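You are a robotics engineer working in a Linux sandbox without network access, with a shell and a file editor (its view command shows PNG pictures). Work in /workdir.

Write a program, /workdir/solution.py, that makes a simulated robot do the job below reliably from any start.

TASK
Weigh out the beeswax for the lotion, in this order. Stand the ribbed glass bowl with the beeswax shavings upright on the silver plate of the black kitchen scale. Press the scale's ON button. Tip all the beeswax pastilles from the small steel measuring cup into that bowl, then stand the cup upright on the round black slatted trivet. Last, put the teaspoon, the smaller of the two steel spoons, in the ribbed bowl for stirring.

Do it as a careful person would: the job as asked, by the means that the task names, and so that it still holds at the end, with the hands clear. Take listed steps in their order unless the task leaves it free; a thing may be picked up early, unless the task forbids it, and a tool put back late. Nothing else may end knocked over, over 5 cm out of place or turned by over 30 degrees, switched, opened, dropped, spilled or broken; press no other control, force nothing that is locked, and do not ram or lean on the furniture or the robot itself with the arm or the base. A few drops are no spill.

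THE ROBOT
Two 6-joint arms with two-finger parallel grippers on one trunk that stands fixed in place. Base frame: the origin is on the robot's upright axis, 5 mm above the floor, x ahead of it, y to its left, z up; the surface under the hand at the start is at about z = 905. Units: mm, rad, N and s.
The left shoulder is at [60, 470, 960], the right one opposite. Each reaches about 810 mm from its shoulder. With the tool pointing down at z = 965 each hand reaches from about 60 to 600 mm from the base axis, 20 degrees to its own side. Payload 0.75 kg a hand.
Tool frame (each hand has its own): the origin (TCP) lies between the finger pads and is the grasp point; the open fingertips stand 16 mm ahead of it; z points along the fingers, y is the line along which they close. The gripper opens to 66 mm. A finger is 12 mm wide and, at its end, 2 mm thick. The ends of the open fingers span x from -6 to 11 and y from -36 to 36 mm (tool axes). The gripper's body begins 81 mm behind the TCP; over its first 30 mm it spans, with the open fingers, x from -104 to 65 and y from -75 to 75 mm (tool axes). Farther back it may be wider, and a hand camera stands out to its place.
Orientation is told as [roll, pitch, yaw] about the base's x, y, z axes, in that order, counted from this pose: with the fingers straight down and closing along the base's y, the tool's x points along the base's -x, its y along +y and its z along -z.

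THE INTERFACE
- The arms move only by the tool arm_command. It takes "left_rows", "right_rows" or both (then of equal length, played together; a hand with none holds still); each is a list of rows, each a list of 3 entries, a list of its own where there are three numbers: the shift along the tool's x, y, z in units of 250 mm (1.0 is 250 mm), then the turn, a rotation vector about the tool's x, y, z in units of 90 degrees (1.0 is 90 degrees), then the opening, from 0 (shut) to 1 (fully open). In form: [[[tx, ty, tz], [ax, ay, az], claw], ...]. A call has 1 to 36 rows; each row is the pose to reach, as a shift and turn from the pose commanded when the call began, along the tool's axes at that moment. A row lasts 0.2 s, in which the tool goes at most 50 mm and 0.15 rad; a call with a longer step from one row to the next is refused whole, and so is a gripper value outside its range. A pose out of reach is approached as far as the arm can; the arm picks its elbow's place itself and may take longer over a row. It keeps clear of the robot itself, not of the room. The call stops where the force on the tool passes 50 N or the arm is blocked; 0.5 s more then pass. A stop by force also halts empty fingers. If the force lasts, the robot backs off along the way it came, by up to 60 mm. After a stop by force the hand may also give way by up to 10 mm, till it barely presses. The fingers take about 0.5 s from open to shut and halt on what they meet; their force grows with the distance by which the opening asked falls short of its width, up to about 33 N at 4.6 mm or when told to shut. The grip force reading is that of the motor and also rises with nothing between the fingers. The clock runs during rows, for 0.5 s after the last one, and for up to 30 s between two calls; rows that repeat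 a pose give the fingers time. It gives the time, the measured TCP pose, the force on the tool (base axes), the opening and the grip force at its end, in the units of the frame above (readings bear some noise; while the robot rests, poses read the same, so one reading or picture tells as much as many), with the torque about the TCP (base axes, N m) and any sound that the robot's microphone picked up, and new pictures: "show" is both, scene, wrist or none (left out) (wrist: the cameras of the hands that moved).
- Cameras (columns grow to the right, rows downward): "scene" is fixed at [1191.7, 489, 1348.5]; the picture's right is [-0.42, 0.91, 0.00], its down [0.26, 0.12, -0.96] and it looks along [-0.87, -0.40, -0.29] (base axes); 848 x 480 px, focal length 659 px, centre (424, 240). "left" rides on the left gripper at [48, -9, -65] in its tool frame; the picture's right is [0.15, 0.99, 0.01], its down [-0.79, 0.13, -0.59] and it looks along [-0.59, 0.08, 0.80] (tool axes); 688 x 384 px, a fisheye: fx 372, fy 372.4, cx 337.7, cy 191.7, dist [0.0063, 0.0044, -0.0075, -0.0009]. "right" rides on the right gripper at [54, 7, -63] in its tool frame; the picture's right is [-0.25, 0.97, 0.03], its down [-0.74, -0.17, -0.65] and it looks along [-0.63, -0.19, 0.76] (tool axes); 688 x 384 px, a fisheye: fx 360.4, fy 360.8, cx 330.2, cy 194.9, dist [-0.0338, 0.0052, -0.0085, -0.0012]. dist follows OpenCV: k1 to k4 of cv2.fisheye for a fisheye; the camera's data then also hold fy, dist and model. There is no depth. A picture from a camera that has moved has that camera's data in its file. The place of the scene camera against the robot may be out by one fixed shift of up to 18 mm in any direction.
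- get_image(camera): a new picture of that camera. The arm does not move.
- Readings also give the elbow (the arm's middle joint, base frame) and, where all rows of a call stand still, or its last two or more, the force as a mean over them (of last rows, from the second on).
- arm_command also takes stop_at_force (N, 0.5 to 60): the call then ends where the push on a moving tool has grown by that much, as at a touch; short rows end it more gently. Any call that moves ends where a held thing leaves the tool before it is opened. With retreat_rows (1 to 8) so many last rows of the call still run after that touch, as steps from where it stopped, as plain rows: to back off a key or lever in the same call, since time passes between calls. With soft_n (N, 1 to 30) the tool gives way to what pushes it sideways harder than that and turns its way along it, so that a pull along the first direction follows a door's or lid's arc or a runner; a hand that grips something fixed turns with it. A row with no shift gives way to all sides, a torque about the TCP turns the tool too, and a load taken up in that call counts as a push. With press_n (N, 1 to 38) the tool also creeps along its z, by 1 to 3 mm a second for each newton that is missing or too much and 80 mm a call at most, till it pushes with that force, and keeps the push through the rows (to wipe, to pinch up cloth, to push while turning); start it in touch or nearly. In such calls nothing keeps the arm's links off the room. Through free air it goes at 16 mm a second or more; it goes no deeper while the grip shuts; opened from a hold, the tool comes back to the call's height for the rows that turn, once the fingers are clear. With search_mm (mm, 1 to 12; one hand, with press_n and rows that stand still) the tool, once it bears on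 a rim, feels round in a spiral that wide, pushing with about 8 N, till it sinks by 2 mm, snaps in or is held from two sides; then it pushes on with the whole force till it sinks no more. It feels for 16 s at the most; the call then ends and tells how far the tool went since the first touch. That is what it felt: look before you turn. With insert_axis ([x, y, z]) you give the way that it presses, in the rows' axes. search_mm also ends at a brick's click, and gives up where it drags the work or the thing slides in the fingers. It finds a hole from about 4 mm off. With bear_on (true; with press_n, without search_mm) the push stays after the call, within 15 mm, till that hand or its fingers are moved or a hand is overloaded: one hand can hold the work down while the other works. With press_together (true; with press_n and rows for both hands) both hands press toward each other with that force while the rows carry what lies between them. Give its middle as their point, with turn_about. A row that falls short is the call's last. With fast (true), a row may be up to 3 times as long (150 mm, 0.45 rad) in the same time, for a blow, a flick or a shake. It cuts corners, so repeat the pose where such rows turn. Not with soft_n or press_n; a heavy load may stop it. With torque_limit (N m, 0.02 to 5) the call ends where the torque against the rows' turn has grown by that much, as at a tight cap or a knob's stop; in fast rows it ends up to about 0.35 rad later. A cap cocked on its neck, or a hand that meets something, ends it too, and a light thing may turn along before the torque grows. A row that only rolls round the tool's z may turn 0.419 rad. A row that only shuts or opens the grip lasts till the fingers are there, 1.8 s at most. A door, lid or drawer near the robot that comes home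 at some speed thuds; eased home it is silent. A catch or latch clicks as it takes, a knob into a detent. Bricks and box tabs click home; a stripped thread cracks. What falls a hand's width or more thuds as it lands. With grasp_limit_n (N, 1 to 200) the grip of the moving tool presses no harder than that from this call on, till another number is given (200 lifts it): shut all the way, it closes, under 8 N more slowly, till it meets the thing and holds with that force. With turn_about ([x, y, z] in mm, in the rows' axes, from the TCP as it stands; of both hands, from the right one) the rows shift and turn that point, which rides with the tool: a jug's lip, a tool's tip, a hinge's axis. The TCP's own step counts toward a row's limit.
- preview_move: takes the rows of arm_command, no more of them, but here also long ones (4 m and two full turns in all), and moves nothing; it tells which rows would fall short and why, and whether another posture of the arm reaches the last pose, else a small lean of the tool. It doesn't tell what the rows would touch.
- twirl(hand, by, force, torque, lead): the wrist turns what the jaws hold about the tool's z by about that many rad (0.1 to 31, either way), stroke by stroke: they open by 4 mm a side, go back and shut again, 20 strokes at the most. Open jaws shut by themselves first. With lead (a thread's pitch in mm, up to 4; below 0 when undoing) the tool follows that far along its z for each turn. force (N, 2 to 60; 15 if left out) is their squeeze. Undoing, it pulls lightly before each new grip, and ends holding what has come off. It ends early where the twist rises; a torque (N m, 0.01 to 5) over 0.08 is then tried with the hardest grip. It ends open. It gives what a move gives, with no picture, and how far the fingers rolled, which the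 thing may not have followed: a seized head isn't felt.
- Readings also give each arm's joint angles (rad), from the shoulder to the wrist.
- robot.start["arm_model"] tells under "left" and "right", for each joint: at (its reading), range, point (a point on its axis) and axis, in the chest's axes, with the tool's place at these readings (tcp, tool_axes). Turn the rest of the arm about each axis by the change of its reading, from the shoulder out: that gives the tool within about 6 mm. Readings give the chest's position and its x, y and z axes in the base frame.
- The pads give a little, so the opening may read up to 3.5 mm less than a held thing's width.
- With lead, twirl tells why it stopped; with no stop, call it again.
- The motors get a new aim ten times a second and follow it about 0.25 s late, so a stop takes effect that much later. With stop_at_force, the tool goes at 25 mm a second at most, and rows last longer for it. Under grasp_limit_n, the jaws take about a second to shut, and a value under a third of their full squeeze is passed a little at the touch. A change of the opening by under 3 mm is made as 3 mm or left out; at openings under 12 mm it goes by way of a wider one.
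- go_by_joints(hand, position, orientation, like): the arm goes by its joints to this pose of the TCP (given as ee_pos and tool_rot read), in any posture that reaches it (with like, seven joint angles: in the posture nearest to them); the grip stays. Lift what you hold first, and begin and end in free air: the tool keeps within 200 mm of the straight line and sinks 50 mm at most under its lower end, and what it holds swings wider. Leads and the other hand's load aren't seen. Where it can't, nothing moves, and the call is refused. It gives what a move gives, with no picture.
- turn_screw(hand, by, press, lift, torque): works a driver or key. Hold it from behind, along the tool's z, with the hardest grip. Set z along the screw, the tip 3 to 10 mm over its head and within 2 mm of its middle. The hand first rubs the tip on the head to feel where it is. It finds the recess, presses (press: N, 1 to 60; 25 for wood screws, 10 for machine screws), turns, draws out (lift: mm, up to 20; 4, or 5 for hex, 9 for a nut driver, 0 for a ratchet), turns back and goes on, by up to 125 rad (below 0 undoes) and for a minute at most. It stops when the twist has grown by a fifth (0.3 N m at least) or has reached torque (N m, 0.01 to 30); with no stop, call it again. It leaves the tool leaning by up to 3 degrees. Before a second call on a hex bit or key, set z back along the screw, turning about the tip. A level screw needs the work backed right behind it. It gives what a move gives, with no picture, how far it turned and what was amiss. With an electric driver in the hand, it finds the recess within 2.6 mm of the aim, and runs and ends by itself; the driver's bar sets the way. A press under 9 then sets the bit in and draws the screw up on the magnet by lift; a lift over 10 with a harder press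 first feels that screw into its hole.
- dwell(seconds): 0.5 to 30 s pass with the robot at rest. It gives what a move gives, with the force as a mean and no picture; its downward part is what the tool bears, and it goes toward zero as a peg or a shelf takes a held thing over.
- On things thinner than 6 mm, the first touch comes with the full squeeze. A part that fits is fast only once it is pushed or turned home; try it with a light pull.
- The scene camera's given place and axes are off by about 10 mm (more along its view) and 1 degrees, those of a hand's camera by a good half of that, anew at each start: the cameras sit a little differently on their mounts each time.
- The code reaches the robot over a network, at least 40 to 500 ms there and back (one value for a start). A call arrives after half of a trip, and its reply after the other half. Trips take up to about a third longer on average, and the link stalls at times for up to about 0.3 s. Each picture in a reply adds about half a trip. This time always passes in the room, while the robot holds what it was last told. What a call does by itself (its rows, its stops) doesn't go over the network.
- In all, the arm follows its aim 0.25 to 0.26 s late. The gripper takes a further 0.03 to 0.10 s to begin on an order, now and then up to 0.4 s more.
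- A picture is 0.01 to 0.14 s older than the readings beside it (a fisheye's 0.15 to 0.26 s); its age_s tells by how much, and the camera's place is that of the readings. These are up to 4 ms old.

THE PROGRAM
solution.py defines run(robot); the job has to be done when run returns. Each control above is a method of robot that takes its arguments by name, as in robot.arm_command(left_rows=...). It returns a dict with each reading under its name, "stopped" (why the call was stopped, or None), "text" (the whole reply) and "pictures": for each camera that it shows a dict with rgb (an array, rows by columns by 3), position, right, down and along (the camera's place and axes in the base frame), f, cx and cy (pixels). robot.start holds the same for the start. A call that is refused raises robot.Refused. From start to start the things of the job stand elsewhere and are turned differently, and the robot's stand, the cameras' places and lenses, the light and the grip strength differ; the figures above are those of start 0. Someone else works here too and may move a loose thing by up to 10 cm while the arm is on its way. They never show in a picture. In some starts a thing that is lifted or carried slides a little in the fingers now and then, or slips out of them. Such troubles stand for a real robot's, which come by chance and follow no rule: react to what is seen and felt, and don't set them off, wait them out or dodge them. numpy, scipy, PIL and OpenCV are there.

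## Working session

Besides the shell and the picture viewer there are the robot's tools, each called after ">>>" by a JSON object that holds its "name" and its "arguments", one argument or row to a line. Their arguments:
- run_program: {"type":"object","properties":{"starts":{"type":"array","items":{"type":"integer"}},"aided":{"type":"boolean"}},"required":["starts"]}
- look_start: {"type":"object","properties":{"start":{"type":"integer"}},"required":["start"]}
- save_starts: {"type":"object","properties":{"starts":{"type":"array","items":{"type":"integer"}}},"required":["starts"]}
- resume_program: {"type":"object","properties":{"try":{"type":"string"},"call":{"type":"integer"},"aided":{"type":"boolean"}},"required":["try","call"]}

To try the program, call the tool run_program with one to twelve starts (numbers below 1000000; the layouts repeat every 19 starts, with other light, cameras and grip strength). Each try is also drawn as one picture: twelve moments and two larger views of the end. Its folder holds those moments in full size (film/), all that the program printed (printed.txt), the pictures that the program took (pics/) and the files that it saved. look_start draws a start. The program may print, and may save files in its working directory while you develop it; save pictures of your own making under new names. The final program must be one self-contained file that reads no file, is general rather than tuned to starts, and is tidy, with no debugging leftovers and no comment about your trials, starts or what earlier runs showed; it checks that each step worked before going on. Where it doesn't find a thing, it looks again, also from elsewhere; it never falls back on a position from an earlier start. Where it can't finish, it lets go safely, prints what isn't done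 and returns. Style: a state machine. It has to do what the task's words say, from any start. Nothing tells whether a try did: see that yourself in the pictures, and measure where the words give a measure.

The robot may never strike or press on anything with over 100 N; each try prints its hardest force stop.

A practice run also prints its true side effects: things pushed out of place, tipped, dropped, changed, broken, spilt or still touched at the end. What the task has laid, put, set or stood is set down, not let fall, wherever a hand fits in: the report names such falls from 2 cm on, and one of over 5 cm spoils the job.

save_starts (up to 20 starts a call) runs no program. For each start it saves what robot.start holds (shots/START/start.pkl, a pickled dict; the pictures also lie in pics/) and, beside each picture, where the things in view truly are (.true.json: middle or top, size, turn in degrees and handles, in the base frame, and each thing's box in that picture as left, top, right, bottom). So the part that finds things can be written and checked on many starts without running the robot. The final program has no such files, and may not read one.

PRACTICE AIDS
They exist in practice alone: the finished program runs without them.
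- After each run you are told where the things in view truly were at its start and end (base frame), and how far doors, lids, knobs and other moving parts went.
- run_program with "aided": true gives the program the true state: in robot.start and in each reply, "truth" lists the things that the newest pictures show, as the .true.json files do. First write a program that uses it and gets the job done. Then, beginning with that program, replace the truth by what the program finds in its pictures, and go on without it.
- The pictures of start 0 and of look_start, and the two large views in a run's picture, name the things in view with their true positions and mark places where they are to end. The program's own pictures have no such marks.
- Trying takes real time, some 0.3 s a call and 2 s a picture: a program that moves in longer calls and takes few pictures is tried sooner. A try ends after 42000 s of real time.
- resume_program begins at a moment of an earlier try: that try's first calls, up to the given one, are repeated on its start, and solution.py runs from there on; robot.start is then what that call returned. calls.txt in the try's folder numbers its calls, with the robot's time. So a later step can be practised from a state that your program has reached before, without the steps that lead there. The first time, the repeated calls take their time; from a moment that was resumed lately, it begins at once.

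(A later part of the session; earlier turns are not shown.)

>>> {"name": "run_program", "arguments": {
  "starts": [20,27,31],
  "aided": true
}}

```text
start 20: the program ran to its end; ended at 396 s after 273 calls; force stops 0; side effects: none; picture: runs/014_start20/film.png
truly, at the start (base frame, mm): ribbed glass bowl middle [503.0, -168.0, 961.0], turned -87.0 degrees; scale plate top [449.0, 4.0, 936.0], turned -96.0 degrees; scale power button middle [381.0, 58.0, 935.0], slid to -0.0 (shut 0.0, open 2.0); measuring cup middle [615.0, 91.0, 942.0], turned -174.0 degrees; trivet top [359.0, 238.0, 934.0], turned 6.0 degrees; teaspoon middle [340.0, -131.0, 923.0], turned -168.0 degrees; tea tree bottle cap middle [432.0, -398.0, 977.0], turned -112.0 degrees; pot holder middle [378.0, 514.0, 922.0], turned -89.0 degrees; tea tree oil bottle middle [432.0, -398.0, 948.0], turned -112.0 degrees; lavender bottle cap middle [448.0, -334.0, 977.0], turned -68.0 degrees; lavender oil bottle middle [448.0, -334.0, 948.0], turned -68.0 degrees; spoon middle [406.0, -652.0, 925.0], turned 57.0 degrees; coconut oil bowl middle [400.0, -256.0, 950.0], turned -87.0 degrees; coconut oil lump middle [413.0, -281.0, 928.0]; trivet middle [359.0, 238.0, 925.0], turned 6.0 degrees; coconut oil lump middle [423.0, -265.0, 929.0]
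truly, at the end (base frame, mm): ribbed glass bowl middle [452.0, 7.0, 980.0], turned -73.0 degrees; scale plate top [449.0, 4.0, 936.0], turned -96.0 degrees; scale power button middle [381.0, 58.0, 935.0], slid to -0.0 (shut 0.0, open 2.0); measuring cup middle [321.0, 257.0, 960.0], turned 160.0 degrees; trivet top [362.0, 236.0, 934.0], turned 6.0 degrees; teaspoon middle [342.0, -132.0, 923.0], turned -167.0 degrees; tea tree bottle cap middle [432.0, -398.0, 977.0], turned -112.0 degrees; pot holder middle [378.0, 514.0, 922.0], turned -89.0 degrees; tea tree oil bottle middle [432.0, -398.0, 948.0], turned -112.0 degrees; lavender bottle cap middle [448.0, -334.0, 977.0], turned -68.0 degrees; lavender oil bottle middle [448.0, -334.0, 948.0], turned -68.0 degrees; spoon middle [406.0, -652.0, 925.0], turned 57.0 degrees; coconut oil bowl middle [400.0, -256.0, 950.0], turned -87.0 degrees; coconut oil lump middle [413.0, -281.0, 928.0]; coconut oil lump middle [423.0, -265.0, 929.0]; coconut oil lump middle [389.0, -244.0, 929.0]
truly, parts that move: scale power button slides from 0 (shut) to 2 (open) mm: -0 at the start, -0 to 0.7 on the way, -0 at the end; hot plate dial turns from 0 (shut) to 165 (open) degrees: 0 at the start, 0 to 0 on the way, 0 at the end; scale tare button slides from 0 (shut) to 2 (open) mm: -0 at the start, -0 to -0 on the way, -0 at the end; timer dial turns from 0 (shut) to 355 (open) degrees: 0 at the start, 0 to 0 on the way, 0 at the end
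Not done: putting the teaspoon in the bowl
cpu 24

start 27: the program ran to its end; ended at 459 s after 326 calls; force stops 1, the hardest at 60 N; side effects: none; picture: runs/014_start27/film.png
truly, at the start (base frame, mm): ribbed glass bowl middle [558.0, -273.0, 947.0], turned -86.0 degrees; scale plate top [473.0, -93.0, 922.0], turned -89.0 degrees; scale power button middle [398.0, -47.0, 922.0], slid to -0.0 (shut 0.0, open 2.0); measuring cup middle [684.0, -114.0, 928.0], turned 6.0 degrees; trivet top [412.0, 138.0, 920.0], turned -18.0 degrees; teaspoon middle [405.0, -265.0, 909.0], turned 3.0 degrees; tea tree bottle cap middle [464.0, -469.0, 963.0], turned -63.0 degrees; tea tree oil bottle middle [464.0, -469.0, 934.0], turned -63.0 degrees; lavender bottle cap middle [508.0, -441.0, 963.0], turned -67.0 degrees; pot holder middle [427.0, 395.0, 908.0], turned -95.0 degrees; coconut oil bowl middle [458.0, -364.0, 937.0], turned -86.0 degrees; coconut oil lump middle [444.0, -385.0, 913.0]; coconut oil lump middle [446.0, -353.0, 915.0]; coconut oil lump middle [471.0, -389.0, 914.0]; lavender oil bottle middle [508.0, -441.0, 934.0], turned -67.0 degrees; coconut oil lump middle [481.0, -372.0, 915.0]
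truly, at the end (base frame, mm): ribbed glass bowl middle [422.0, -84.0, 967.0], turned -52.0 degrees; scale plate top [473.0, -93.0, 922.0], turned -89.0 degrees; scale power button middle [398.0, -47.0, 922.0], slid to -0.0 (shut 0.0, open 2.0); measuring cup middle [452.0, 107.0, 946.0], turned -37.0 degrees; trivet top [412.0, 138.0, 920.0], turned -18.0 degrees; teaspoon middle [431.0, -67.0, 977.0], turned -138.0 degrees; tea tree bottle cap middle [464.0, -469.0, 963.0], turned -63.0 degrees; lavender bottle cap middle [508.0, -441.0, 963.0], turned -67.0 degrees; tea tree oil bottle middle [464.0, -469.0, 934.0], turned -63.0 degrees; coconut oil bowl middle [458.0, -364.0, 937.0], turned -86.0 degrees; pot holder middle [427.0, 395.0, 908.0], turned -95.0 degrees; coconut oil lump middle [444.0, -385.0, 913.0]; coconut oil lump middle [446.0, -353.0, 915.0]; coconut oil lump middle [471.0, -389.0, 914.0]; lavender oil bottle middle [508.0, -441.0, 934.0], turned -67.0 degrees; coconut oil lump middle [481.0, -372.0, 915.0]
truly, parts that move: scale power button slides from 0 (shut) to 2 (open) mm: -0 at the start, -0 to 1.5 on the way, -0 at the end; hot plate dial turns from 0 (shut) to 165 (open) degrees: 0 at the start, 0 to 0 on the way, 0 at the end; scale tare button slides from 0 (shut) to 2 (open) mm: -0 at the start, -0 to -0 on the way, -0 at the end; second island chest drawer slides from 0 (shut) to 475 (open) mm: 0 at the start, 0 to 0 on the way, 0 at the end
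The job is done.
cpu 34

start 31: the program ran to its end; ended at 343 s after 232 calls; force stops 0; side effects: none; picture: runs/014_start31/film.png
truly, at the start (base frame, mm): ribbed glass bowl middle [445.0, -59.0, 953.0], turned -92.0 degrees; scale plate top [386.0, 104.0, 928.0], turned -101.0 degrees; scale power button middle [322.0, 164.0, 928.0], slid to -0.0 (shut 0.0, open 2.0); measuring cup middle [576.0, 136.0, 934.0], turned 165.0 degrees; trivet top [336.0, 373.0, 926.0], turned 18.0 degrees; teaspoon middle [299.0, -27.0, 916.0], turned 12.0 degrees; spoon middle [295.0, -527.0, 917.0], turned 69.0 degrees; tea tree bottle cap middle [393.0, -321.0, 969.0], turned -70.0 degrees; trivet middle [336.0, 373.0, 917.0], turned 18.0 degrees; timer dial middle [418.0, -581.0, 956.0], turned to 0.0 degrees (shut 0.0, open 355.0); kitchen timer middle [418.0, -581.0, 926.0], turned -107.0 degrees; tea tree oil bottle middle [393.0, -321.0, 940.0], turned -70.0 degrees; pot holder middle [384.0, 615.0, 914.0], turned -79.0 degrees; lotion jar lid middle [529.0, -483.0, 955.0], turned -52.0 degrees; lavender bottle cap middle [358.0, -229.0, 969.0], turned -94.0 degrees; hot plate dial middle [560.0, 426.0, 976.0], turned to 0.0 degrees (shut 0.0, open 165.0)
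truly, at the end (base frame, mm): ribbed glass bowl middle [390.0, 102.0, 973.0], turned -78.0 degrees; scale plate top [386.0, 104.0, 928.0], turned -101.0 degrees; scale power button middle [322.0, 164.0, 928.0], slid to -0.0 (shut 0.0, open 2.0); measuring cup middle [313.0, 334.0, 952.0], turned -112.0 degrees; trivet top [336.0, 373.0, 926.0], turned 18.0 degrees; teaspoon middle [400.0, 87.0, 981.0], turned 125.0 degrees; spoon middle [295.0, -527.0, 917.0], turned 69.0 degrees; tea tree bottle cap middle [393.0, -321.0, 969.0], turned -70.0 degrees; timer dial middle [418.0, -581.0, 956.0], turned to 0.0 degrees (shut 0.0, open 355.0); trivet middle [336.0, 373.0, 917.0], turned 18.0 degrees; kitchen timer middle [418.0, -581.0, 926.0], turned -107.0 degrees; tea tree oil bottle middle [393.0, -321.0, 940.0], turned -70.0 degrees; pot holder middle [384.0, 615.0, 914.0], turned -79.0 degrees; lotion jar lid middle [529.0, -483.0, 955.0], turned -52.0 degrees; lavender bottle cap middle [358.0, -229.0, 969.0], turned -94.0 degrees; hot plate dial middle [560.0, 426.0, 976.0], turned to 0.0 degrees (shut 0.0, open 165.0)
truly, parts that move: scale power button slides from 0 (shut) to 2 (open) mm: -0 at the start, -0 to 1.5 on the way, -0 at the end; timer dial turns from 0 (shut) to 355 (open) degrees: 0 at the start, 0 to 0 on the way, 0 at the end; hot plate dial turns from 0 (shut) to 165 (open) degrees: 0 at the start, 0 to 0 on the way, 0 at the end; scale tare button slides from 0 (shut) to 2 (open) mm: -0 at the start, -0 to -0 on the way, -0 at the end; left beater turns from 0 (shut) to 360 (open) degrees: 0 at the start, 0 to 0 on the way, 0 at the end; top island chest drawer slides from 0 (shut) to 475 (open) mm: 0 at the start, 0 to 0 on the way, 0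 at the end
The job is done.
cpu 22
```

```bash
cd /workdir; cat runs/014_start20/log.txt | sed 's/\.0\b//g; s/  */ /g' | cut -c1-200; for s in 27 31; do echo; grep -vE "^[0-9]+ (left|right)|in hand" runs/014_start$s/log.txt | cut -c1-200; done
```

```text
counter 912.2604332982435 [916, 930] 0.3015243949569313
42 right locate bowl gap 66 slant 10 [[503, -168, 961], 0, -87]
46 right locate scale gap 66 slant 15 [[449, 4, 936], -96]
53 right confirm bowl gap 66 slant 28 [[503, -168, 961], 0, -87]
63 right held bowl gap 4.9 slant 27 [[502, -165, 972], 5, -82]
 in hand [ 2.7 7.8 -1.8] 6
66 right held bowl gap 4.9 slant 27 [[502, -165, 972], 6, -82]
 in hand [0. 0. 0.] 0
73 right held bowl gap 5.1 slant 28 [[446, 2, 991], 5, -76]
 in hand [-2.1 0.4 0.6] 0
90 right pair bowl gap 66 slant 19 [[452, 7, 980], 0, -73]
 offset [ 3. 3. -1.]
95 left display scale gap 66 slant 15 [[449, 4, 936], -96]
102 left confirm scale gap 66 slant 30 [[449, 4, 936], -96]
 call 112 heard: click
118 left display scale gap 66 slant 15 [[449, 4, 936], -96]
122 left locate trivet gap 66 slant 26 [[359, 238, 934], 6]
126 left locate cup gap 66 slant 31 [[615, 91, 942], 0, -174]
133 left confirm cup gap 66 slant 50 [[615, 91, 942], 0, -174]
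144 left held cup gap 6.8 slant 50 [[619, 88, 959], 1, -164]
 in hand [ 7. -5.6 -2. ] 10
150 left held cup gap 6.8 slant 50 [[556, 148, 948], 1, -175]
 in hand [-0.1 0.5 -0.6] -1
166 left locate cup gap 66 slant 20 [[559, 147, 942], 0, -170]
170 left locate bowl gap 66 slant 24 [[452, 7, 980], 0, -73]
176 left confirm cup gap 66 slant 30 [[559, 147, 942], 0, -170]
186 left held cup gap 3.2 slant 30 [[567, 143, 962], 2, -157]
 in hand [11. -6.8 2.8] 13
192 left held cup gap 3.2 slant 30 [[386, 109, 1071], 3, 152]
 in hand [-1.2 1.1 -1. ] 0
198 left held cup gap 3.2 slant 30 [[387, 107, 1073], 3, 152]
 in hand [ 0.6 0.8 -0.5] 0
206 left held cup gap 3.2 slant 30 [[317, 256, 972], 3, 156]
 in hand [-1.1 -0.2 -0. ] -0
219 left pair cup gap 65.8 slant 25 [[321, 257, 960], 0, 160]
 offset [-0.12 6.12 0. ]
224 right locate teaspoon gap 66 slant 25 [[340, -131, 923], 0, -168]
228 right locate bowl gap 66 slant 25 [[452, 7, 980], 0, -73]
234 right confirm teaspoon gap 66 slant 10 [[340, -131, 923], 0, -168]
246 right held teaspoon gap 5.2 slant 10 [[337, -136, 941], 1, -169]
 in hand [0.4 0.2 0.1] -1
LAY_TEASPOON: the way is out of the right arm's reach
LAY_TEASPOON: the way is out of the right arm's reach
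LAY_TEASPOON: the way is out of the right arm's reach
LAY_TEASPOON: the way is out of the right arm's reach
LAY_TEASPOON: the way is out of the right arm's reach
LAY_TEASPOON: the way is out of the right arm's reach
259 right held teaspoon gap 5.2 slant 10 [[338, -134, 932], 0, -168]
 in hand [-0.7 -0.4 -0.2] -0
Not done: putting the teaspoon in the bowl
cpu 24

counter 901.0884184158945 [902.0, 917.0] 0.30188543346479213
   offset [3. 0. 0.]
   call 108 heard: click
   call 228 heard: click
   offset [ 5.26 -4.82  0.  ]
   STOPPED call 267 stopped in row 8 (right hand): the force on the tool passed its limit at 60 N (the readings are from after the stop); the commanded pose is now the measured one
TAKE_TEASPOON: the right arm was stopped: stopped in row 8 (right hand): the force on the tool passed its limit at 60 N (the readings are from after the stop); the commanded pose is now the measured o
The job is done.
cpu 34

counter 908.8251557874611 [908.0, 923.0] 0.2792353504342012
   offset [2. 0. 0.]
   call 108 heard: click
   offset [-6.7   1.33  0.  ]
The job is done.
cpu 22
```

```bash
cd /workdir; wc -l dev/src/*.py dev/*.py; cat dev/src/a_base.py dev/src/b_arm.py
```

```text
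   127 dev/src/a_base.py
   236 dev/src/b_arm.py
   109 dev/src/c_view.py
   121 dev/src/d_calib.py
    72 dev/src/e_room.py
   224 dev/src/g_plan.py
   271 dev/src/i_job.py
    13 dev/aid.py
    53 dev/aid_eyes.py
    32 dev/cam0.py
    51 dev/core0.py
    23 dev/e1.py
    25 dev/e10.py
    25 dev/e2.py
    23 dev/e3.py
    21 dev/e4.py
    17 dev/e5.py
    41 dev/e6.py
    24 dev/e7.py
    59 dev/e8.py
    35 dev/e9.py
    16 dev/mont.py
    22 dev/rp.py
     8 dev/show.py
    13 dev/t1.py
     9 dev/t10.py
    14 dev/t11.py
    20 dev/t12.py
    14 dev/t13.py
    12 dev/t14.py
    24 dev/t15.py
     6 dev/t2.py
    10 dev/t3.py
    57 dev/t4.py
    26 dev/t5.py
    23 dev/t6.py
    42 dev/t7.py
    21 dev/t8.py
    22 dev/t9.py
    16 dev/tr.py
    35 dev/wrap.py
  2012 total
"""Weigh out beeswax with a two-armed robot.

The ribbed bowl goes on the scale, the scale is switched on, the pastilles are
tipped from the cup into the bowl, the cup goes on the trivet and the teaspoon
into the bowl. Lengths are in mm, angles in rad, poses are 4x4 matrices in the
base frame. The state machine is the class Job at the end of this file.
"""
from collections import Counter
from contextlib import suppress
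from dataclasses import dataclass, field, replace
from enum import Enum, auto

import cv2
import numpy as np
from scipy.ndimage import gaussian_filter1d, map_coordinates
from scipy.optimize import least_squares
from scipy.spatial import ConvexHull
from scipy.spatial.transform import Rotation

X, Y, Z = np.eye(3)
LEVEL = X + Y  # a factor that drops the height
DEG = np.pi / 180
SIDES = ("left", "right")


class Retry(Exception):
    """A step did not work; the state machine looks again and repeats it."""


# ------------------------------------------------------------------ geometry

def unit(v):
    return v / (np.linalg.norm(v, axis=-1, keepdims=True) + 1e-12)


def norm(v):
    return np.linalg.norm(v, axis=-1)


def wrap(angle):
    return (angle + np.pi) % (2 * np.pi) - np.pi


def bearing(v):
    return np.arctan2(v[..., 1], v[..., 0])


def heading(angle):
    """Level unit vectors at the given bearings."""
    return np.stack([np.cos(angle), np.sin(angle), np.zeros_like(angle)], -1)


def around(count):
    return np.arange(count) * 2 * np.pi / count


def shift(v):
    """Translations; like turn, it takes arrays of values as well."""
    v = np.asarray(v, float)
    pose = np.zeros(v.shape[:-1] + (4, 4)) + np.eye(4)
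    pose[..., :3, 3] = v
    return pose


def turn(axis, angle):
    """Rotations about the axis "x", "y" or "z"."""
    i, j = {"x": (1, 2), "y": (2, 0), "z": (0, 1)}[axis]
    pose = np.zeros(np.shape(angle) + (4, 4)) + np.eye(4)
    pose[..., i, i] = pose[..., j, j] = np.cos(angle)
    pose[..., j, i] = np.sin(angle)
    pose[..., i, j] = -pose[..., j, i]
    return pose


def twist(move, rotvec):
    pose = shift(move)
    pose[..., :3, :3] = Rotation.from_rotvec(rotvec).as_matrix()
    return pose


def inverse(pose):
    return np.linalg.inv(pose)


def place_of(pose):
    return pose[..., :3, 3]


def carry(pose, points):
    """Points (n, 3) given in the axes of a pose, in the outer frame."""
    return points @ np.swapaxes(pose[..., :3, :3], -1, -2) + pose[..., None, :3, 3]


def rotvec_between(a, b):
    return Rotation.from_matrix(a[:3, :3].T @ b[:3, :3]).as_rotvec()


def between(a, b, fractions):
    """Poses on the straight way from a to b."""
    t = np.asarray(fractions)[:, None]
    return a @ twist(t * place_of(inverse(a) @ b), t * rotvec_between(a, b))


def eased(steps):
    """Fractions up to 1 that start and end slowly, no step over 1/steps."""
    count = int(np.ceil(steps)) + 2
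    speed = np.minimum(np.minimum(np.arange(count), np.arange(count)[::-1]) + 1, 3)
    return np.cumsum(speed) / speed.sum()


def tool_pose(point, azimuth, tilt, roll=0.0):
    """Fingers down, tilted forward along the azimuth, then rolled."""
    return shift(point) @ turn("z", azimuth) @ turn("y", np.pi - tilt) @ turn("z", roll)


def camera_pose(picture):
    u, _, vt = np.linalg.svd(np.transpose([picture[axis] for axis in ("right", "down", "along")]))
    pose = shift(picture["position"])
    pose[:3, :3] = u @ vt
    return pose


def grid(*axes):
    """All combinations of the given values, as one flat array per axis."""
    return [a.ravel() for a in np.meshgrid(*axes, indexing="ij")]


# ---------------------------------------------------------------------- arms

MAX_GAP = 66.0
TIP = np.array([3.3, 0.0, 16.0])  # middle of the fingertips, in tool axes
# Corners of one finger in tool axes, y counted from its tip's inner face.
FINGER = np.array([[8.2, 0, 16], [8.2, 2, 16], [-1.6, 0, 16], [-1.6, 2, 16],
                   [20.6, 5.9, -45], [20.6, 28.1, -45], [-23.2, 5.9, -45], [-23.2, 28.1, -45]])
# Points round the gripper's rail, its two cameras and the wrist.
GRIPPER = np.hstack([grid([-30, 30], [-75, -40, 0, 40, 75], [-81, -111]),
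                     grid([-104, -65], [-30, 30], [-81, -130]),
                     grid([45, 68], [-20, 20], [-60, -105]),
                     grid([-35, 35], [-35, 35], [-160, -220])]).T


def finger_corners(gap, sign):
    return (FINGER + gap / 2 * Y) * [1, sign, 1]


def hand_points(gap):
    """Points on the outside of the hand, in tool axes."""
    fingers = [finger_corners(gap, sign) for sign in (-1, 1)]
    return np.vstack([*fingers, *[(corners[:4] + corners[4:]) / 2 for corners in fingers], GRIPPER])


class Arm:
    """Kinematics and motion of one arm.

    The motors' readings are off by a joint error that Calibration finds.
    "Motor" angles are as read; all other angles and poses are true ones.
    """

    SAG = np.array([0, 3.4, 0, 30, 10, 0]) * 1e-3  # rad per N m
    DRAG = np.array([1.5, 10, 7, 2, 3, 2]) * 1e-3  # rad lost to friction
    DRAG_BY_LOAD = np.array([0, 1.0, 0, 0, 0, 0]) * 1e-3

    def __init__(self, robot, side):
        self.robot, self.side = robot, side
        model = robot.start["arm_model"][side]
        points, axes, at, limits = (np.delete(model[key], 2, 0)
                                    for key in ("point", "axis", "at", "range"))
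        upper, fore = points[2] - points[1], points[4] - points[2]
        hand = np.array(model["tcp"]) - points[4]
        self.shoulder = points[1] + robot.start["chest position"]
        self.upper, self.fore, self.hand = norm(upper), norm(fore), norm(hand)
        self.crank = np.arctan2(upper @ np.cross(axes[1], Z), upper[2]) - at[1]
        self.signs = np.sign([axes[0] @ Z, 1, 1, axes[3] @ fore, 1, axes[5] @ hand])
        self.low, self.high = np.sort(limits * self.signs[:, None]).T
        self.low[2] = self.crank + 0.3  # the elbow stays bent
        self.low[4] = 0.15  # and so does the wrist
        self.offset, self.flex = np.zeros(6), np.zeros(6)
        self.mount = np.eye(4)  # correction of the camera's place on the hand
        self.load = 0.0  # kg
        self.opening = MAX_GAP
        self.read(robot.start)
        self.bracket = inverse(self.reading) @ camera_pose(robot.start["pictures"][side])
        self.lean, self.trim = np.zeros(6), np.zeros(6)
        self.goal, self.commanded = self.motors, self.reading
        self.anchored = False  # whether the commanded pose is known exactly

    def frames(self, q):
        """Frames after each joint; the last one is the tool's pose."""
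        waist = shift(self.shoulder) @ turn("z", q[..., 0])
        upper = waist @ turn("y", q[..., 1] + self.crank)
        fore = upper @ shift(self.upper * Z) @ turn("y", q[..., 2] - self.crank)
        rolled = fore @ shift(self.fore * Z) @ turn("z", q[..., 3])
        wrist = rolled @ turn("y", q[..., 4])
        tool = wrist @ shift(self.hand * Z) @ turn("z", q[..., 5])
        return waist, upper, fore, rolled, wrist, tool

    def forward(self, q):
        return self.frames(q)[-1]

    def solve(self, poses):
        """Joint angles, elbow up; out of reach, the elbow comes out straight."""
        wrist = place_of(poses) - poses[..., :3, 2] * self.hand - self.shoulder
        cosine = (norm(wrist) ** 2 - self.upper ** 2 - self.fore ** 2) / (2 * self.upper * self.fore)
        bend = np.arccos(np.clip(cosine, -1, 1))
        rise = (np.arctan2(norm(wrist[..., :2]), wrist[..., 2])
                - np.arctan2(self.fore * np.sin(bend), self.upper + self.fore * np.cos(bend)))
        rest = turn("y", -rise - bend) @ turn("z", -bearing(wrist)) @ poses
        return np.stack([bearing(wrist), rise - self.crank, bend + self.crank,
                         np.arctan2(rest[..., 1, 2], rest[..., 0, 2]),
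                         np.arccos(np.clip(rest[..., 2, 2], -1, 1)),
                         np.arctan2(rest[..., 2, 1], -rest[..., 2, 0])], -1)

    def slack(self, poses):
        """How far the nearest joint is from its limit; below 0: out of reach."""
        q = self.solve(poses)
        return np.minimum(q - self.low, self.high - q).min(-1)

    def weight_torques(self, q):
        frames = self.frames(q)
        _, shoulder, elbow, wrist, _, tcp = map(place_of, frames)
        masses = ((1, (shoulder + elbow) / 2, 0.8), (2, (elbow + wrist) / 2, 0.75),
                  (5, 0.6 * wrist + 0.4 * tcp, 0.7), (5, tcp, self.load))
        torques = []
        for joint, (frame, column) in enumerate(zip(frames, (2, 1, 1, 2, 1, 2))):
            lever = sum((at - place_of(frame)) * kg for link, at, kg in masses if link >= joint)
            axis = frame[..., :3, column]
            torques.append(9.8e-3 * (lever[..., 0] * axis[..., 1] - lever[..., 1] * axis[..., 0]))
        return np.stack(torques, -1)

    def joint_error(self, torques):
        return self.offset + self.flex * torques

    def read(self, reply):
        def get(name):
            return np.array(reply[f"{self.side}_{name}"], float)

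        roll, pitch, yaw = get("tool_rot")
        self.reading = (shift(get("ee_pos")) @ turn("z", yaw) @ turn("y", pitch)
                        @ turn("x", roll) @ turn("y", np.pi))
        self.motors = np.delete(get("joint angles"), 2) * self.signs
        self.gap = float(get("finger_gap"))
        self.heard = str(reply.get("heard", ""))

    @property
    def joints(self):
        return self.motors + self.joint_error(self.weight_torques(self.motors))

    @property
    def pose(self):
        """Where the tool is."""
        return self.forward(self.joints)

    @property
    def target(self):
        """Where the tool was last sent."""
        return self.forward(self.goal + self.joint_error(self.weight_torques(self.goal)))

    @property
    def lag(self):
        """How far the tool has stayed above its target, as when it bears on something."""
        return (self.pose - self.target)[2, 3]

    def aim_for(self, motors):
        """The command that brings the soft, dragging joints to these angles."""
        torques = self.weight_torques(motors)
        drag = self.DRAG + self.DRAG_BY_LOAD * np.abs(torques)
        return self.forward(motors + self.lean * drag - self.SAG * torques + self.trim)

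    def anchor(self, pose):
        """Go to a pose by an absolute command, so that the command is known."""
        q = self.solve(pose)
        motors = q - self.joint_error(self.weight_torques(q))
        self.lean, self.trim = np.sign(motors - self.motors), np.zeros(6)
        aim = self.aim_for(motors)
        angles = Rotation.from_matrix((aim @ turn("y", np.pi))[:3, :3]).as_euler("xyz")
        reply = self.robot.go_by_joints(hand=self.side, position=place_of(aim).tolist(),
                                        orientation=angles.tolist())
        self.goal, self.commanded, self.anchored = motors, aim, True
        self.take(reply)

    def take(self, reply):
        self.read(reply)
        if reply["stopped"]:
            self.lean, self.trim = np.zeros(6), np.zeros(6)
            self.goal, self.commanded, self.anchored = self.motors, self.reading, False
            raise Retry(f"the {self.side} arm was stopped: {reply['stopped']}")

    def play(self, path, opening=None, hold=0):
        """Run through joint angles, one row each, and rest for hold rows."""
        if opening is not None:
            self.opening = opening
        aims = [self.commanded]
        for q in path:
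            motors = q - self.joint_error(self.weight_torques(q))
            step = motors - self.goal
            lean = np.clip(self.lean + np.where(np.abs(step) > 1e-4, step, 0) / 5e-4, -1, 1)
            self.trim *= (1 - np.abs(lean - self.lean) / 2) * np.exp(-np.abs(step).max())
            self.lean, self.goal = lean, motors
            aim = self.aim_for(motors)
            count = 1 + int(max(norm(place_of(aim - aims[-1])) / 48,
                                norm(rotvec_between(aims[-1], aim)) / 0.145))
            aims += list(between(aims[-1], aim, np.arange(1, count + 1) / count))
        aims = aims[1:] + aims[-1:] * hold
        for first in range(0, len(aims), 36):
            part, base = aims[first:first + 36], self.commanded
            rows = [[(place_of(inverse(base) @ aim) / 250).tolist(),
                     (rotvec_between(base, aim) / (np.pi / 2)).tolist(),
                     self.opening / MAX_GAP] for aim in part]
            reply = self.robot.arm_command(**{f"{self.side}_rows": rows})
            self.commanded = part[-1]
            self.take(reply)

    def follow(self, poses, **options):
        """Run through tool poses, one row each."""
        path = self.solve(poses)
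        jumps = np.abs(np.diff(np.vstack([self.goal, path]), axis=0))
        if self.slack(poses).min() < -0.03 or jumps.max() > 1.0:
            raise Retry(f"the way is out of the {self.side} arm's reach")
        self.play(path, **options)

    def line(self, pose, step=20.0, grip=np.eye(4), **options):
        """Bring the tool, or a thing that it has in this grip, straight to a pose."""
        start = self.target @ inverse(grip)
        steps = max(norm(place_of(pose - start)), 250 * norm(rotvec_between(start, pose))) / step
        self.follow(between(start, pose, eased(steps)) @ grip, **options)

    def raised(self, q, floor):
        """Joint angles with the shoulder turned back until the hand is above a height."""
        q = q.copy()
        for _ in range(100):
            low = carry(self.forward(q), hand_points(MAX_GAP))[..., 2].min(-1) < floor
            q[..., 1] -= 0.01 * low
        return q

    def travel(self, pose, floor):
        """Go to a pose by even turns of the joints, crossing above a height."""
        def way(start, end):
            steps = np.abs((end - start) / [0.07, 0.06, 0.1, 0.12, 0.12, 0.13]).max()
            return start + eased(steps)[:, None] * (end - start) if steps > 0 else np.empty((0, 6))

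        start, end = self.solve(self.target), self.solve(pose)
        first, last = self.raised(start, floor), self.raised(end, floor)
        if not self.anchored:
            self.play(way(start, first))
            self.anchor(shift(5 * Z) @ self.target)
            start = first
        self.play(np.vstack([way(start, first), self.raised(way(first, last), floor), way(last, end)]))

    def settle(self, tolerance=1.5, rounds=4):
        """Take up what the joints still lack of the last target."""
        for _ in range(rounds):
            if norm(place_of(self.pose - self.target)) < tolerance:
                return
            lack = self.goal - self.motors
            back = (lack * self.lean <= 0) & (np.abs(lack) > 0.002)
            self.trim = np.where(back, 0, np.clip(self.trim + lack, -0.04, 0.04))
            self.lean = np.where(back, np.sign(lack), self.lean)
            self.play([self.solve(self.target)])

    def set_opening(self, opening):
        self.play([], opening=opening, hold=3)
```

```bash
cd /workdir; cat dev/src/c_view.py dev/src/d_calib.py dev/src/e_room.py
```

```text
# ------------------------------------------------------------------ pictures

def blur(image, sigma):
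    return cv2.GaussianBlur(image, (0, 0), sigma)


def sample(image, pixels, outside="nearest"):
    return map_coordinates(image, [pixels[..., 1], pixels[..., 0]], order=1, mode=outside)


class View:
    """A picture with its camera's geometry; arm is None for the scene camera."""

    def __init__(self, picture, arm=None):
        self.arm = arm
        self.rgb = np.asarray(picture["rgb"], np.float32)
        self.gray = np.log(blur(self.rgb.mean(2), 0.7) + 10)
        self.focal = np.array([picture["f"], picture.get("fy", picture["f"])])
        self.middle = np.array([picture["cx"], picture["cy"]])
        self.dist = picture["dist"] if picture.get("model") == "fisheye" else None
        self.pose = camera_pose(picture)
        self.clear = np.ones(self.gray.shape, np.float32)  # 0 where nothing can be seen
        if arm:
            self.motors, self.gap = arm.motors, arm.gap
            self.torques = arm.weight_torques(arm.motors)
            self.rounding = inverse(arm.forward(arm.motors)) @ arm.reading
            self.bracket = inverse(arm.reading) @ self.pose
            self.locate()
            self.mask_fingers()

    def locate(self):
        """Set the tool's and the camera's pose from the arm's calibration."""
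        arm = self.arm
        self.tool = arm.forward(self.motors + arm.joint_error(self.torques)) @ self.rounding
        self.pose = self.tool @ self.bracket @ arm.mount

    def mask_fingers(self):
        rows, columns = self.gray.shape
        rays = self.local_rays(np.dstack(np.meshgrid(np.arange(columns), np.arange(rows))))
        hidden = rays[..., 2] < np.cos(58 * DEG)
        camera = inverse(self.pose) @ self.tool
        for sign in (-1, 1):
            corners = carry(camera, finger_corners(self.gap, sign))
            faces = ConvexHull(np.vstack([corners, np.zeros(3)])).equations
            hidden |= (rays @ faces[np.abs(faces[:, 3]) < 1e-6, :3].T < 0.008).all(-1)
        self.clear = (~hidden).astype(np.float32)

    @property
    def eye(self):
        return place_of(self.pose)

    def spread(self, angle):
        return np.polyval([*self.dist[::-1], 1], np.minimum(angle, 1.25) ** 2)

    def local_pixels(self, points):
        """Pixels of points given in the camera's axes."""
        if self.dist is None:
            scale = 1 / np.maximum(points[..., 2], 1e-3)
        else:
            radius = np.hypot(points[..., 0], points[..., 1]) + 1e-9
            angle = np.arctan2(radius, points[..., 2])
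            scale = angle * self.spread(angle) / radius
        return points[..., :2] * scale[..., None] * self.focal + self.middle

    def local_rays(self, pixels):
        """Unit rays of pixels, in the camera's axes."""
        flat = (pixels - self.middle) / self.focal
        radius = norm(flat)[..., None]
        angle = np.arctan(radius)
        if self.dist is not None:
            for _ in range(6):
                angle = radius / self.spread(angle)
        return np.concatenate([unit(flat) * np.sin(angle), np.cos(angle)], -1)

    def pixels(self, points):
        return self.local_pixels((points - self.eye) @ self.pose[:3, :3])

    def sees(self, points):
        return sample(self.clear, self.pixels(points), "constant") > 0.99


class Plan:
    """A view redrawn as seen from straight above, true at the middle's height.

    Columns run along the base's x, rows along its y.
    """

    def __init__(self, view, middle, reach, cell):
        self.cell = cell
        count = int(reach / cell)
        self.corner = middle - count * cell * (X + Y)
        cells = np.dstack(np.meshgrid(*[np.arange(2 * count + 1)] * 2))
        self.points = self.point(cells)
        pixels = view.pixels(self.points).astype(np.float32)
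        shrink = cell * view.focal[0] / norm(middle - view.eye)
        self.rgb = cv2.remap(blur(view.rgb, max(0.35 * shrink, 0.3)), pixels, None,
                             cv2.INTER_LINEAR, borderMode=cv2.BORDER_REPLICATE)
        self.clear = cv2.remap(view.clear, pixels, None, cv2.INTER_LINEAR) > 0.99
        self.log = np.log(self.rgb + 10)
        self.gray = np.log(self.rgb.mean(2) + 10)

    def point(self, cells):
        return self.corner + np.asarray(cells) @ np.eye(2, 3) * self.cell


def erode(mask, size):
    return cv2.erode(mask.astype(np.uint8), np.ones((size, size), np.uint8)) > 0


# --------------------------------------------------------------- calibration

class Calibration:
    """Finds the joint errors, the hand cameras' mounts and the counter's height.

    The outline of the fingers ties each camera to its hand; the pattern of the
    flat counter, matched between pictures, ties the hands to the counter.
    """

    # Expected sizes, per arm: joint offsets, joint flex, mount shift, mount turn.
    SPREAD = np.r_[0.02, 0.012, 0.02, 0.05, 0.04, 0.04, 1e-6, 0.001, 0.002, 0.01, 0.01, 1e-6,
                   4, 4, 7, [0.006] * 3]

    def __init__(self, arms, counter=905.0):
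        self.arms, self.nominal, self.counter = arms, counter, counter
        self.values = np.zeros(2 * len(self.SPREAD) + 1)
        self.outlines, self.views, self.features, self.matches = {}, [], [], []
        self.sift = cv2.SIFT_create(1500, contrastThreshold=0.02)

    def find_fingers(self, views):
        """Fit the outline of the open fingers in the mean of one hand's views."""
        view = views[0]
        gray = np.mean([np.minimum(v.gray, np.median(v.gray[:120])) for v in views], 0)
        points, ahead = [], []
        for sign in (-1, 1):
            corners = finger_corners(view.gap, sign)
            for a, b, span in ((5, 1, (0.45, 0.95, 16)), (0, 2, (0.2, 0.85, 8)), (2, 6, (0.07, 0.75, 18))):
                edge = corners[b] - corners[a]
                points.append(corners[a] + np.linspace(*span)[:, None] * edge)
                ahead.append(points[-1] + sign * 0.1 * unit(edge))
        points, ahead = (carry(inverse(view.bracket), np.vstack(p)) for p in (points, ahead))
        along = unit(view.local_pixels(ahead) - view.local_pixels(points))
        outward = np.stack([-along[:, 1], along[:, 0]], -1)
        moves = np.transpose(grid(*[np.arange(-r, r + 1, 1.5) for r in (13.5, 13.5, 24)]))
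        pixels, soft = view.local_pixels(points - moves[:, None]), blur(gray, 2)
        contrast = sample(soft, pixels + 5 * outward) - sample(soft, pixels - 5 * outward)
        mount = np.r_[moves[contrast.sum(1).argmax()], 0, 0, 0]
        for reach in (9, 4):
            pixels = view.local_pixels(carry(inverse(twist(mount[:3], mount[3:])), points))
            steps = np.arange(-reach, reach + 0.1, 0.25)
            profiles = np.exp(sample(gray, pixels[:, None] + outward[:, None] * steps[:, None]))
            rise = gaussian_filter1d(profiles, 2, axis=1, order=1)
            found = pixels + outward * steps[rise.argmax(1), None]
            self.outlines[view.arm] = (view, points, outward, found)
            mount = least_squares(
                lambda m: np.r_[self.outline_misfit(view.arm, twist(m[:3], m[3:])), m / self.SPREAD[12:]],
                mount, x_scale=self.SPREAD[12:], loss="soft_l1").x
        first = self.arms.index(view.arm) * len(self.SPREAD)
        self.values[first + 12:first + 18] = mount / self.SPREAD[12:]
        self.apply(self.values)
        for other in views:
            other.locate()
            other.mask_fingers()

    def outline_misfit(self, arm, mount):
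        view, points, outward, found = self.outlines[arm]
        return 2 * ((view.local_pixels(carry(inverse(mount), points)) - found) * outward).sum(1)

    def add(self, view):
        """Match the counter's pattern in a hand's view with the earlier views."""
        height = view.eye[2] - self.counter
        middle = view.eye - height * Z + 0.8 * height * view.pose[:3, 2] * [1, 1, 0]
        plan = Plan(view, middle, min(1.5 * height, 450), 1.2)
        tint = 1.5 * plan.log[..., 2] - 0.5 * plan.log[..., 0]
        detail = blur(tint, 1) - blur(tint, 8)
        usable = plan.clear & (norm(plan.points - view.eye) < 2.2 * height)
        if usable.sum() < 2000:
            return
        usable &= (np.abs(detail) < 0.2) & (plan.gray > np.percentile(plan.gray[usable], 70) - 0.6)
        spots, codes = self.sift.detectAndCompute(np.clip(128 + 800 * detail, 0, 255).astype(np.uint8),
                                                  erode(usable, 13).astype(np.uint8))
        if len(spots) < 12:
            return
        points = plan.point([spot.pt for spot in spots])
        rays = unit((points - view.eye) @ view.pose[:3, :3])
        pairs = []
        for index, (old_points, old_codes, old_rays) in enumerate(self.features):
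            near = (norm(points[:, None] - old_points) < 90).astype(np.uint8)
            best = [m for m in cv2.BFMatcher().knnMatch(codes, old_codes, 2, near) if len(m) == 2]
            good = [(a.queryIdx, a.trainIdx) for a, b in best if a.distance < 0.72 * b.distance]
            if len(good) < 12:
                continue
            new, old = np.transpose(good)
            flat = cv2.findHomography(points[new, :2], old_points[old, :2], cv2.RANSAC, 2.0)[1]
            kept = np.flatnonzero(flat)
            if len(kept) >= 12:
                some = kept[::1 + len(kept) // 50]
                pairs.append((len(kept), len(self.views), index, rays[new[some]], old_rays[old[some]]))
        self.matches += [pair[1:] for pair in sorted(pairs, key=lambda p: -p[0])[:4]]
        self.views.append(view)
        self.features.append((points, codes, rays))

    def apply(self, values):
        for arm, part in zip(self.arms, values[:-1].reshape(2, -1) * self.SPREAD):
            arm.offset, arm.flex, arm.mount = part[:6], part[6:12], twist(part[12:15], part[15:])
        self.counter = self.nominal + 12 * values[-1]
        for view in self.views:
            view.locate()

    def misfit(self, values):
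        self.apply(values)
        parts = [self.outline_misfit(arm, arm.mount) for arm in self.outlines]
        for first, second, *rays in self.matches:
            spots, ranges = [], 0
            for view, local in zip((self.views[first], self.views[second]), rays):
                ray = local @ view.pose[:3, :3].T
                length = (self.counter - view.eye[2]) / ray[:, 2:]
                spots.append(view.eye[:2] + ray[:, :2] * length)
                ranges = ranges + length
            parts.append(((spots[0] - spots[1]) * 700 / ranges).ravel())
        return np.concatenate(parts)

    def solve(self, widths=(1.0,)):
        """Fit all values; each width is a round that distrusts larger misfits."""
        for width in widths:
            trust = 1 / np.sqrt(1 + (self.misfit(self.values) / width) ** 2)
            self.values = least_squares(lambda v: np.r_[self.misfit(v) * trust, 1.5 * v],
                                        self.values, max_nfev=4).x
        self.apply(self.values)


# -------------------------------------------------------------------- things

@dataclass(frozen=True)
class Vessel:
    """Measures of a round vessel; its frame lies in the middle of its foot."""

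    rim: float  # radius
    height: float
    foot: float  # radius
    wall: float  # radius of the wall where it meets the rim
    lean: float  # of the wall
    depth: float  # how far the fingertips may go below the rim
    chord: float  # how much of the rim a slanting finger may span


BOWL = Vessel(rim=70.5, height=89, foot=36, wall=67, lean=14 * DEG, depth=28, chord=42)
CUP = Vessel(rim=38.3, height=51.5, foot=35, wall=37.2, lean=3 * DEG, depth=22, chord=32)
VESSELS = {"bowl": BOWL, "cup": CUP}
PLAIN_BOWL_RIM, PLAIN_BOWL_HEIGHT = 62.0, 68.0
# The scale's frame lies on its plate, with x pointing away from the display.
PLATE_RADIUS, PLATE_HEIGHT = 51.2, 19.4
SCALE_RADIUS, SCALE_MIDDLE = 90.0, -22.0
ON_BUTTON, DISPLAY = np.array([-74, 47, 1.7]), np.array([-77.0, 0, 0])
TRIVET_RADIUS, TRIVET_HEIGHT = 90.0, 18.0
# The cup's x points along its handle, the teaspoon's toward its bowl.
SPOON_LENGTH = 140.0
MASS = {"bowl": 0.35, "cup": 0.1, "teaspoon": 0.02}  # kg
JAW = {"bowl": 36.0, "cup": 30.0, "teaspoon": 28.0}  # opening to take it or let it go
# Each thing as upright cones: place along its x, top, radius there, flare.
CONES = {"bowl": [(0, 90, 72, 0.3)],
         "cup": [(0, 52, 39, 0)] + [(x, 53, 12, 1) for x in (50, 72, 94, 116)],
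         "scale": [(SCALE_MIDDLE, 2, SCALE_RADIUS, 0)],
         "trivet": [(0, 0, TRIVET_RADIUS, 0)],
         "teaspoon": [(x, 14, 15, 0) for x in (-55, -20, 20, 55)]}


def ring(radius, height, count):
    return radius * heading(around(count)) + height * Z


SHAPES = {"bowl": np.vstack([ring(72, 90, 16), ring(57, 45, 12), ring(BOWL.foot, 0, 8)]),
          "cup": np.vstack([ring(39, 52, 12), ring(CUP.foot, 0, 8),
                            np.transpose(grid([65, 95, 126], [-10, 10], [52]))]),
          "teaspoon": np.transpose(grid([-70, -35, 0, 35, 70], [0], [5]))}


@dataclass
class Room:
    """What is known of the counter and the things on it."""

    counter: float = 905.0  # its height
    poses: dict = field(default_factory=dict)  # of the things of the job
    others: list = field(default_factory=list)  # cones of other things: x, y, top, radius, flare

    def is_bare(self, poses, name):
        return np.ones(len(poses), bool)

    def clearance(self, points, without=()):
        """Least distance from each set of points to the things."""
        cones = list(self.others)
        for name, pose in self.poses.items():
            if name not in without:
                cones += [(*place_of(pose @ shift([x, 0, top])), radius, flare)
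                          for x, top, radius, flare in CONES[name]]
        least = np.full(points.shape[:-2], np.inf)
        for x, y, top, radius, flare in cones:
            above = points[..., 2] - top
            beside = np.hypot(points[..., 0] - x, points[..., 1] - y) - radius - flare * np.minimum(above, 0)
            least = np.minimum(least, np.maximum(above, beside).min(-1))
        return least
```

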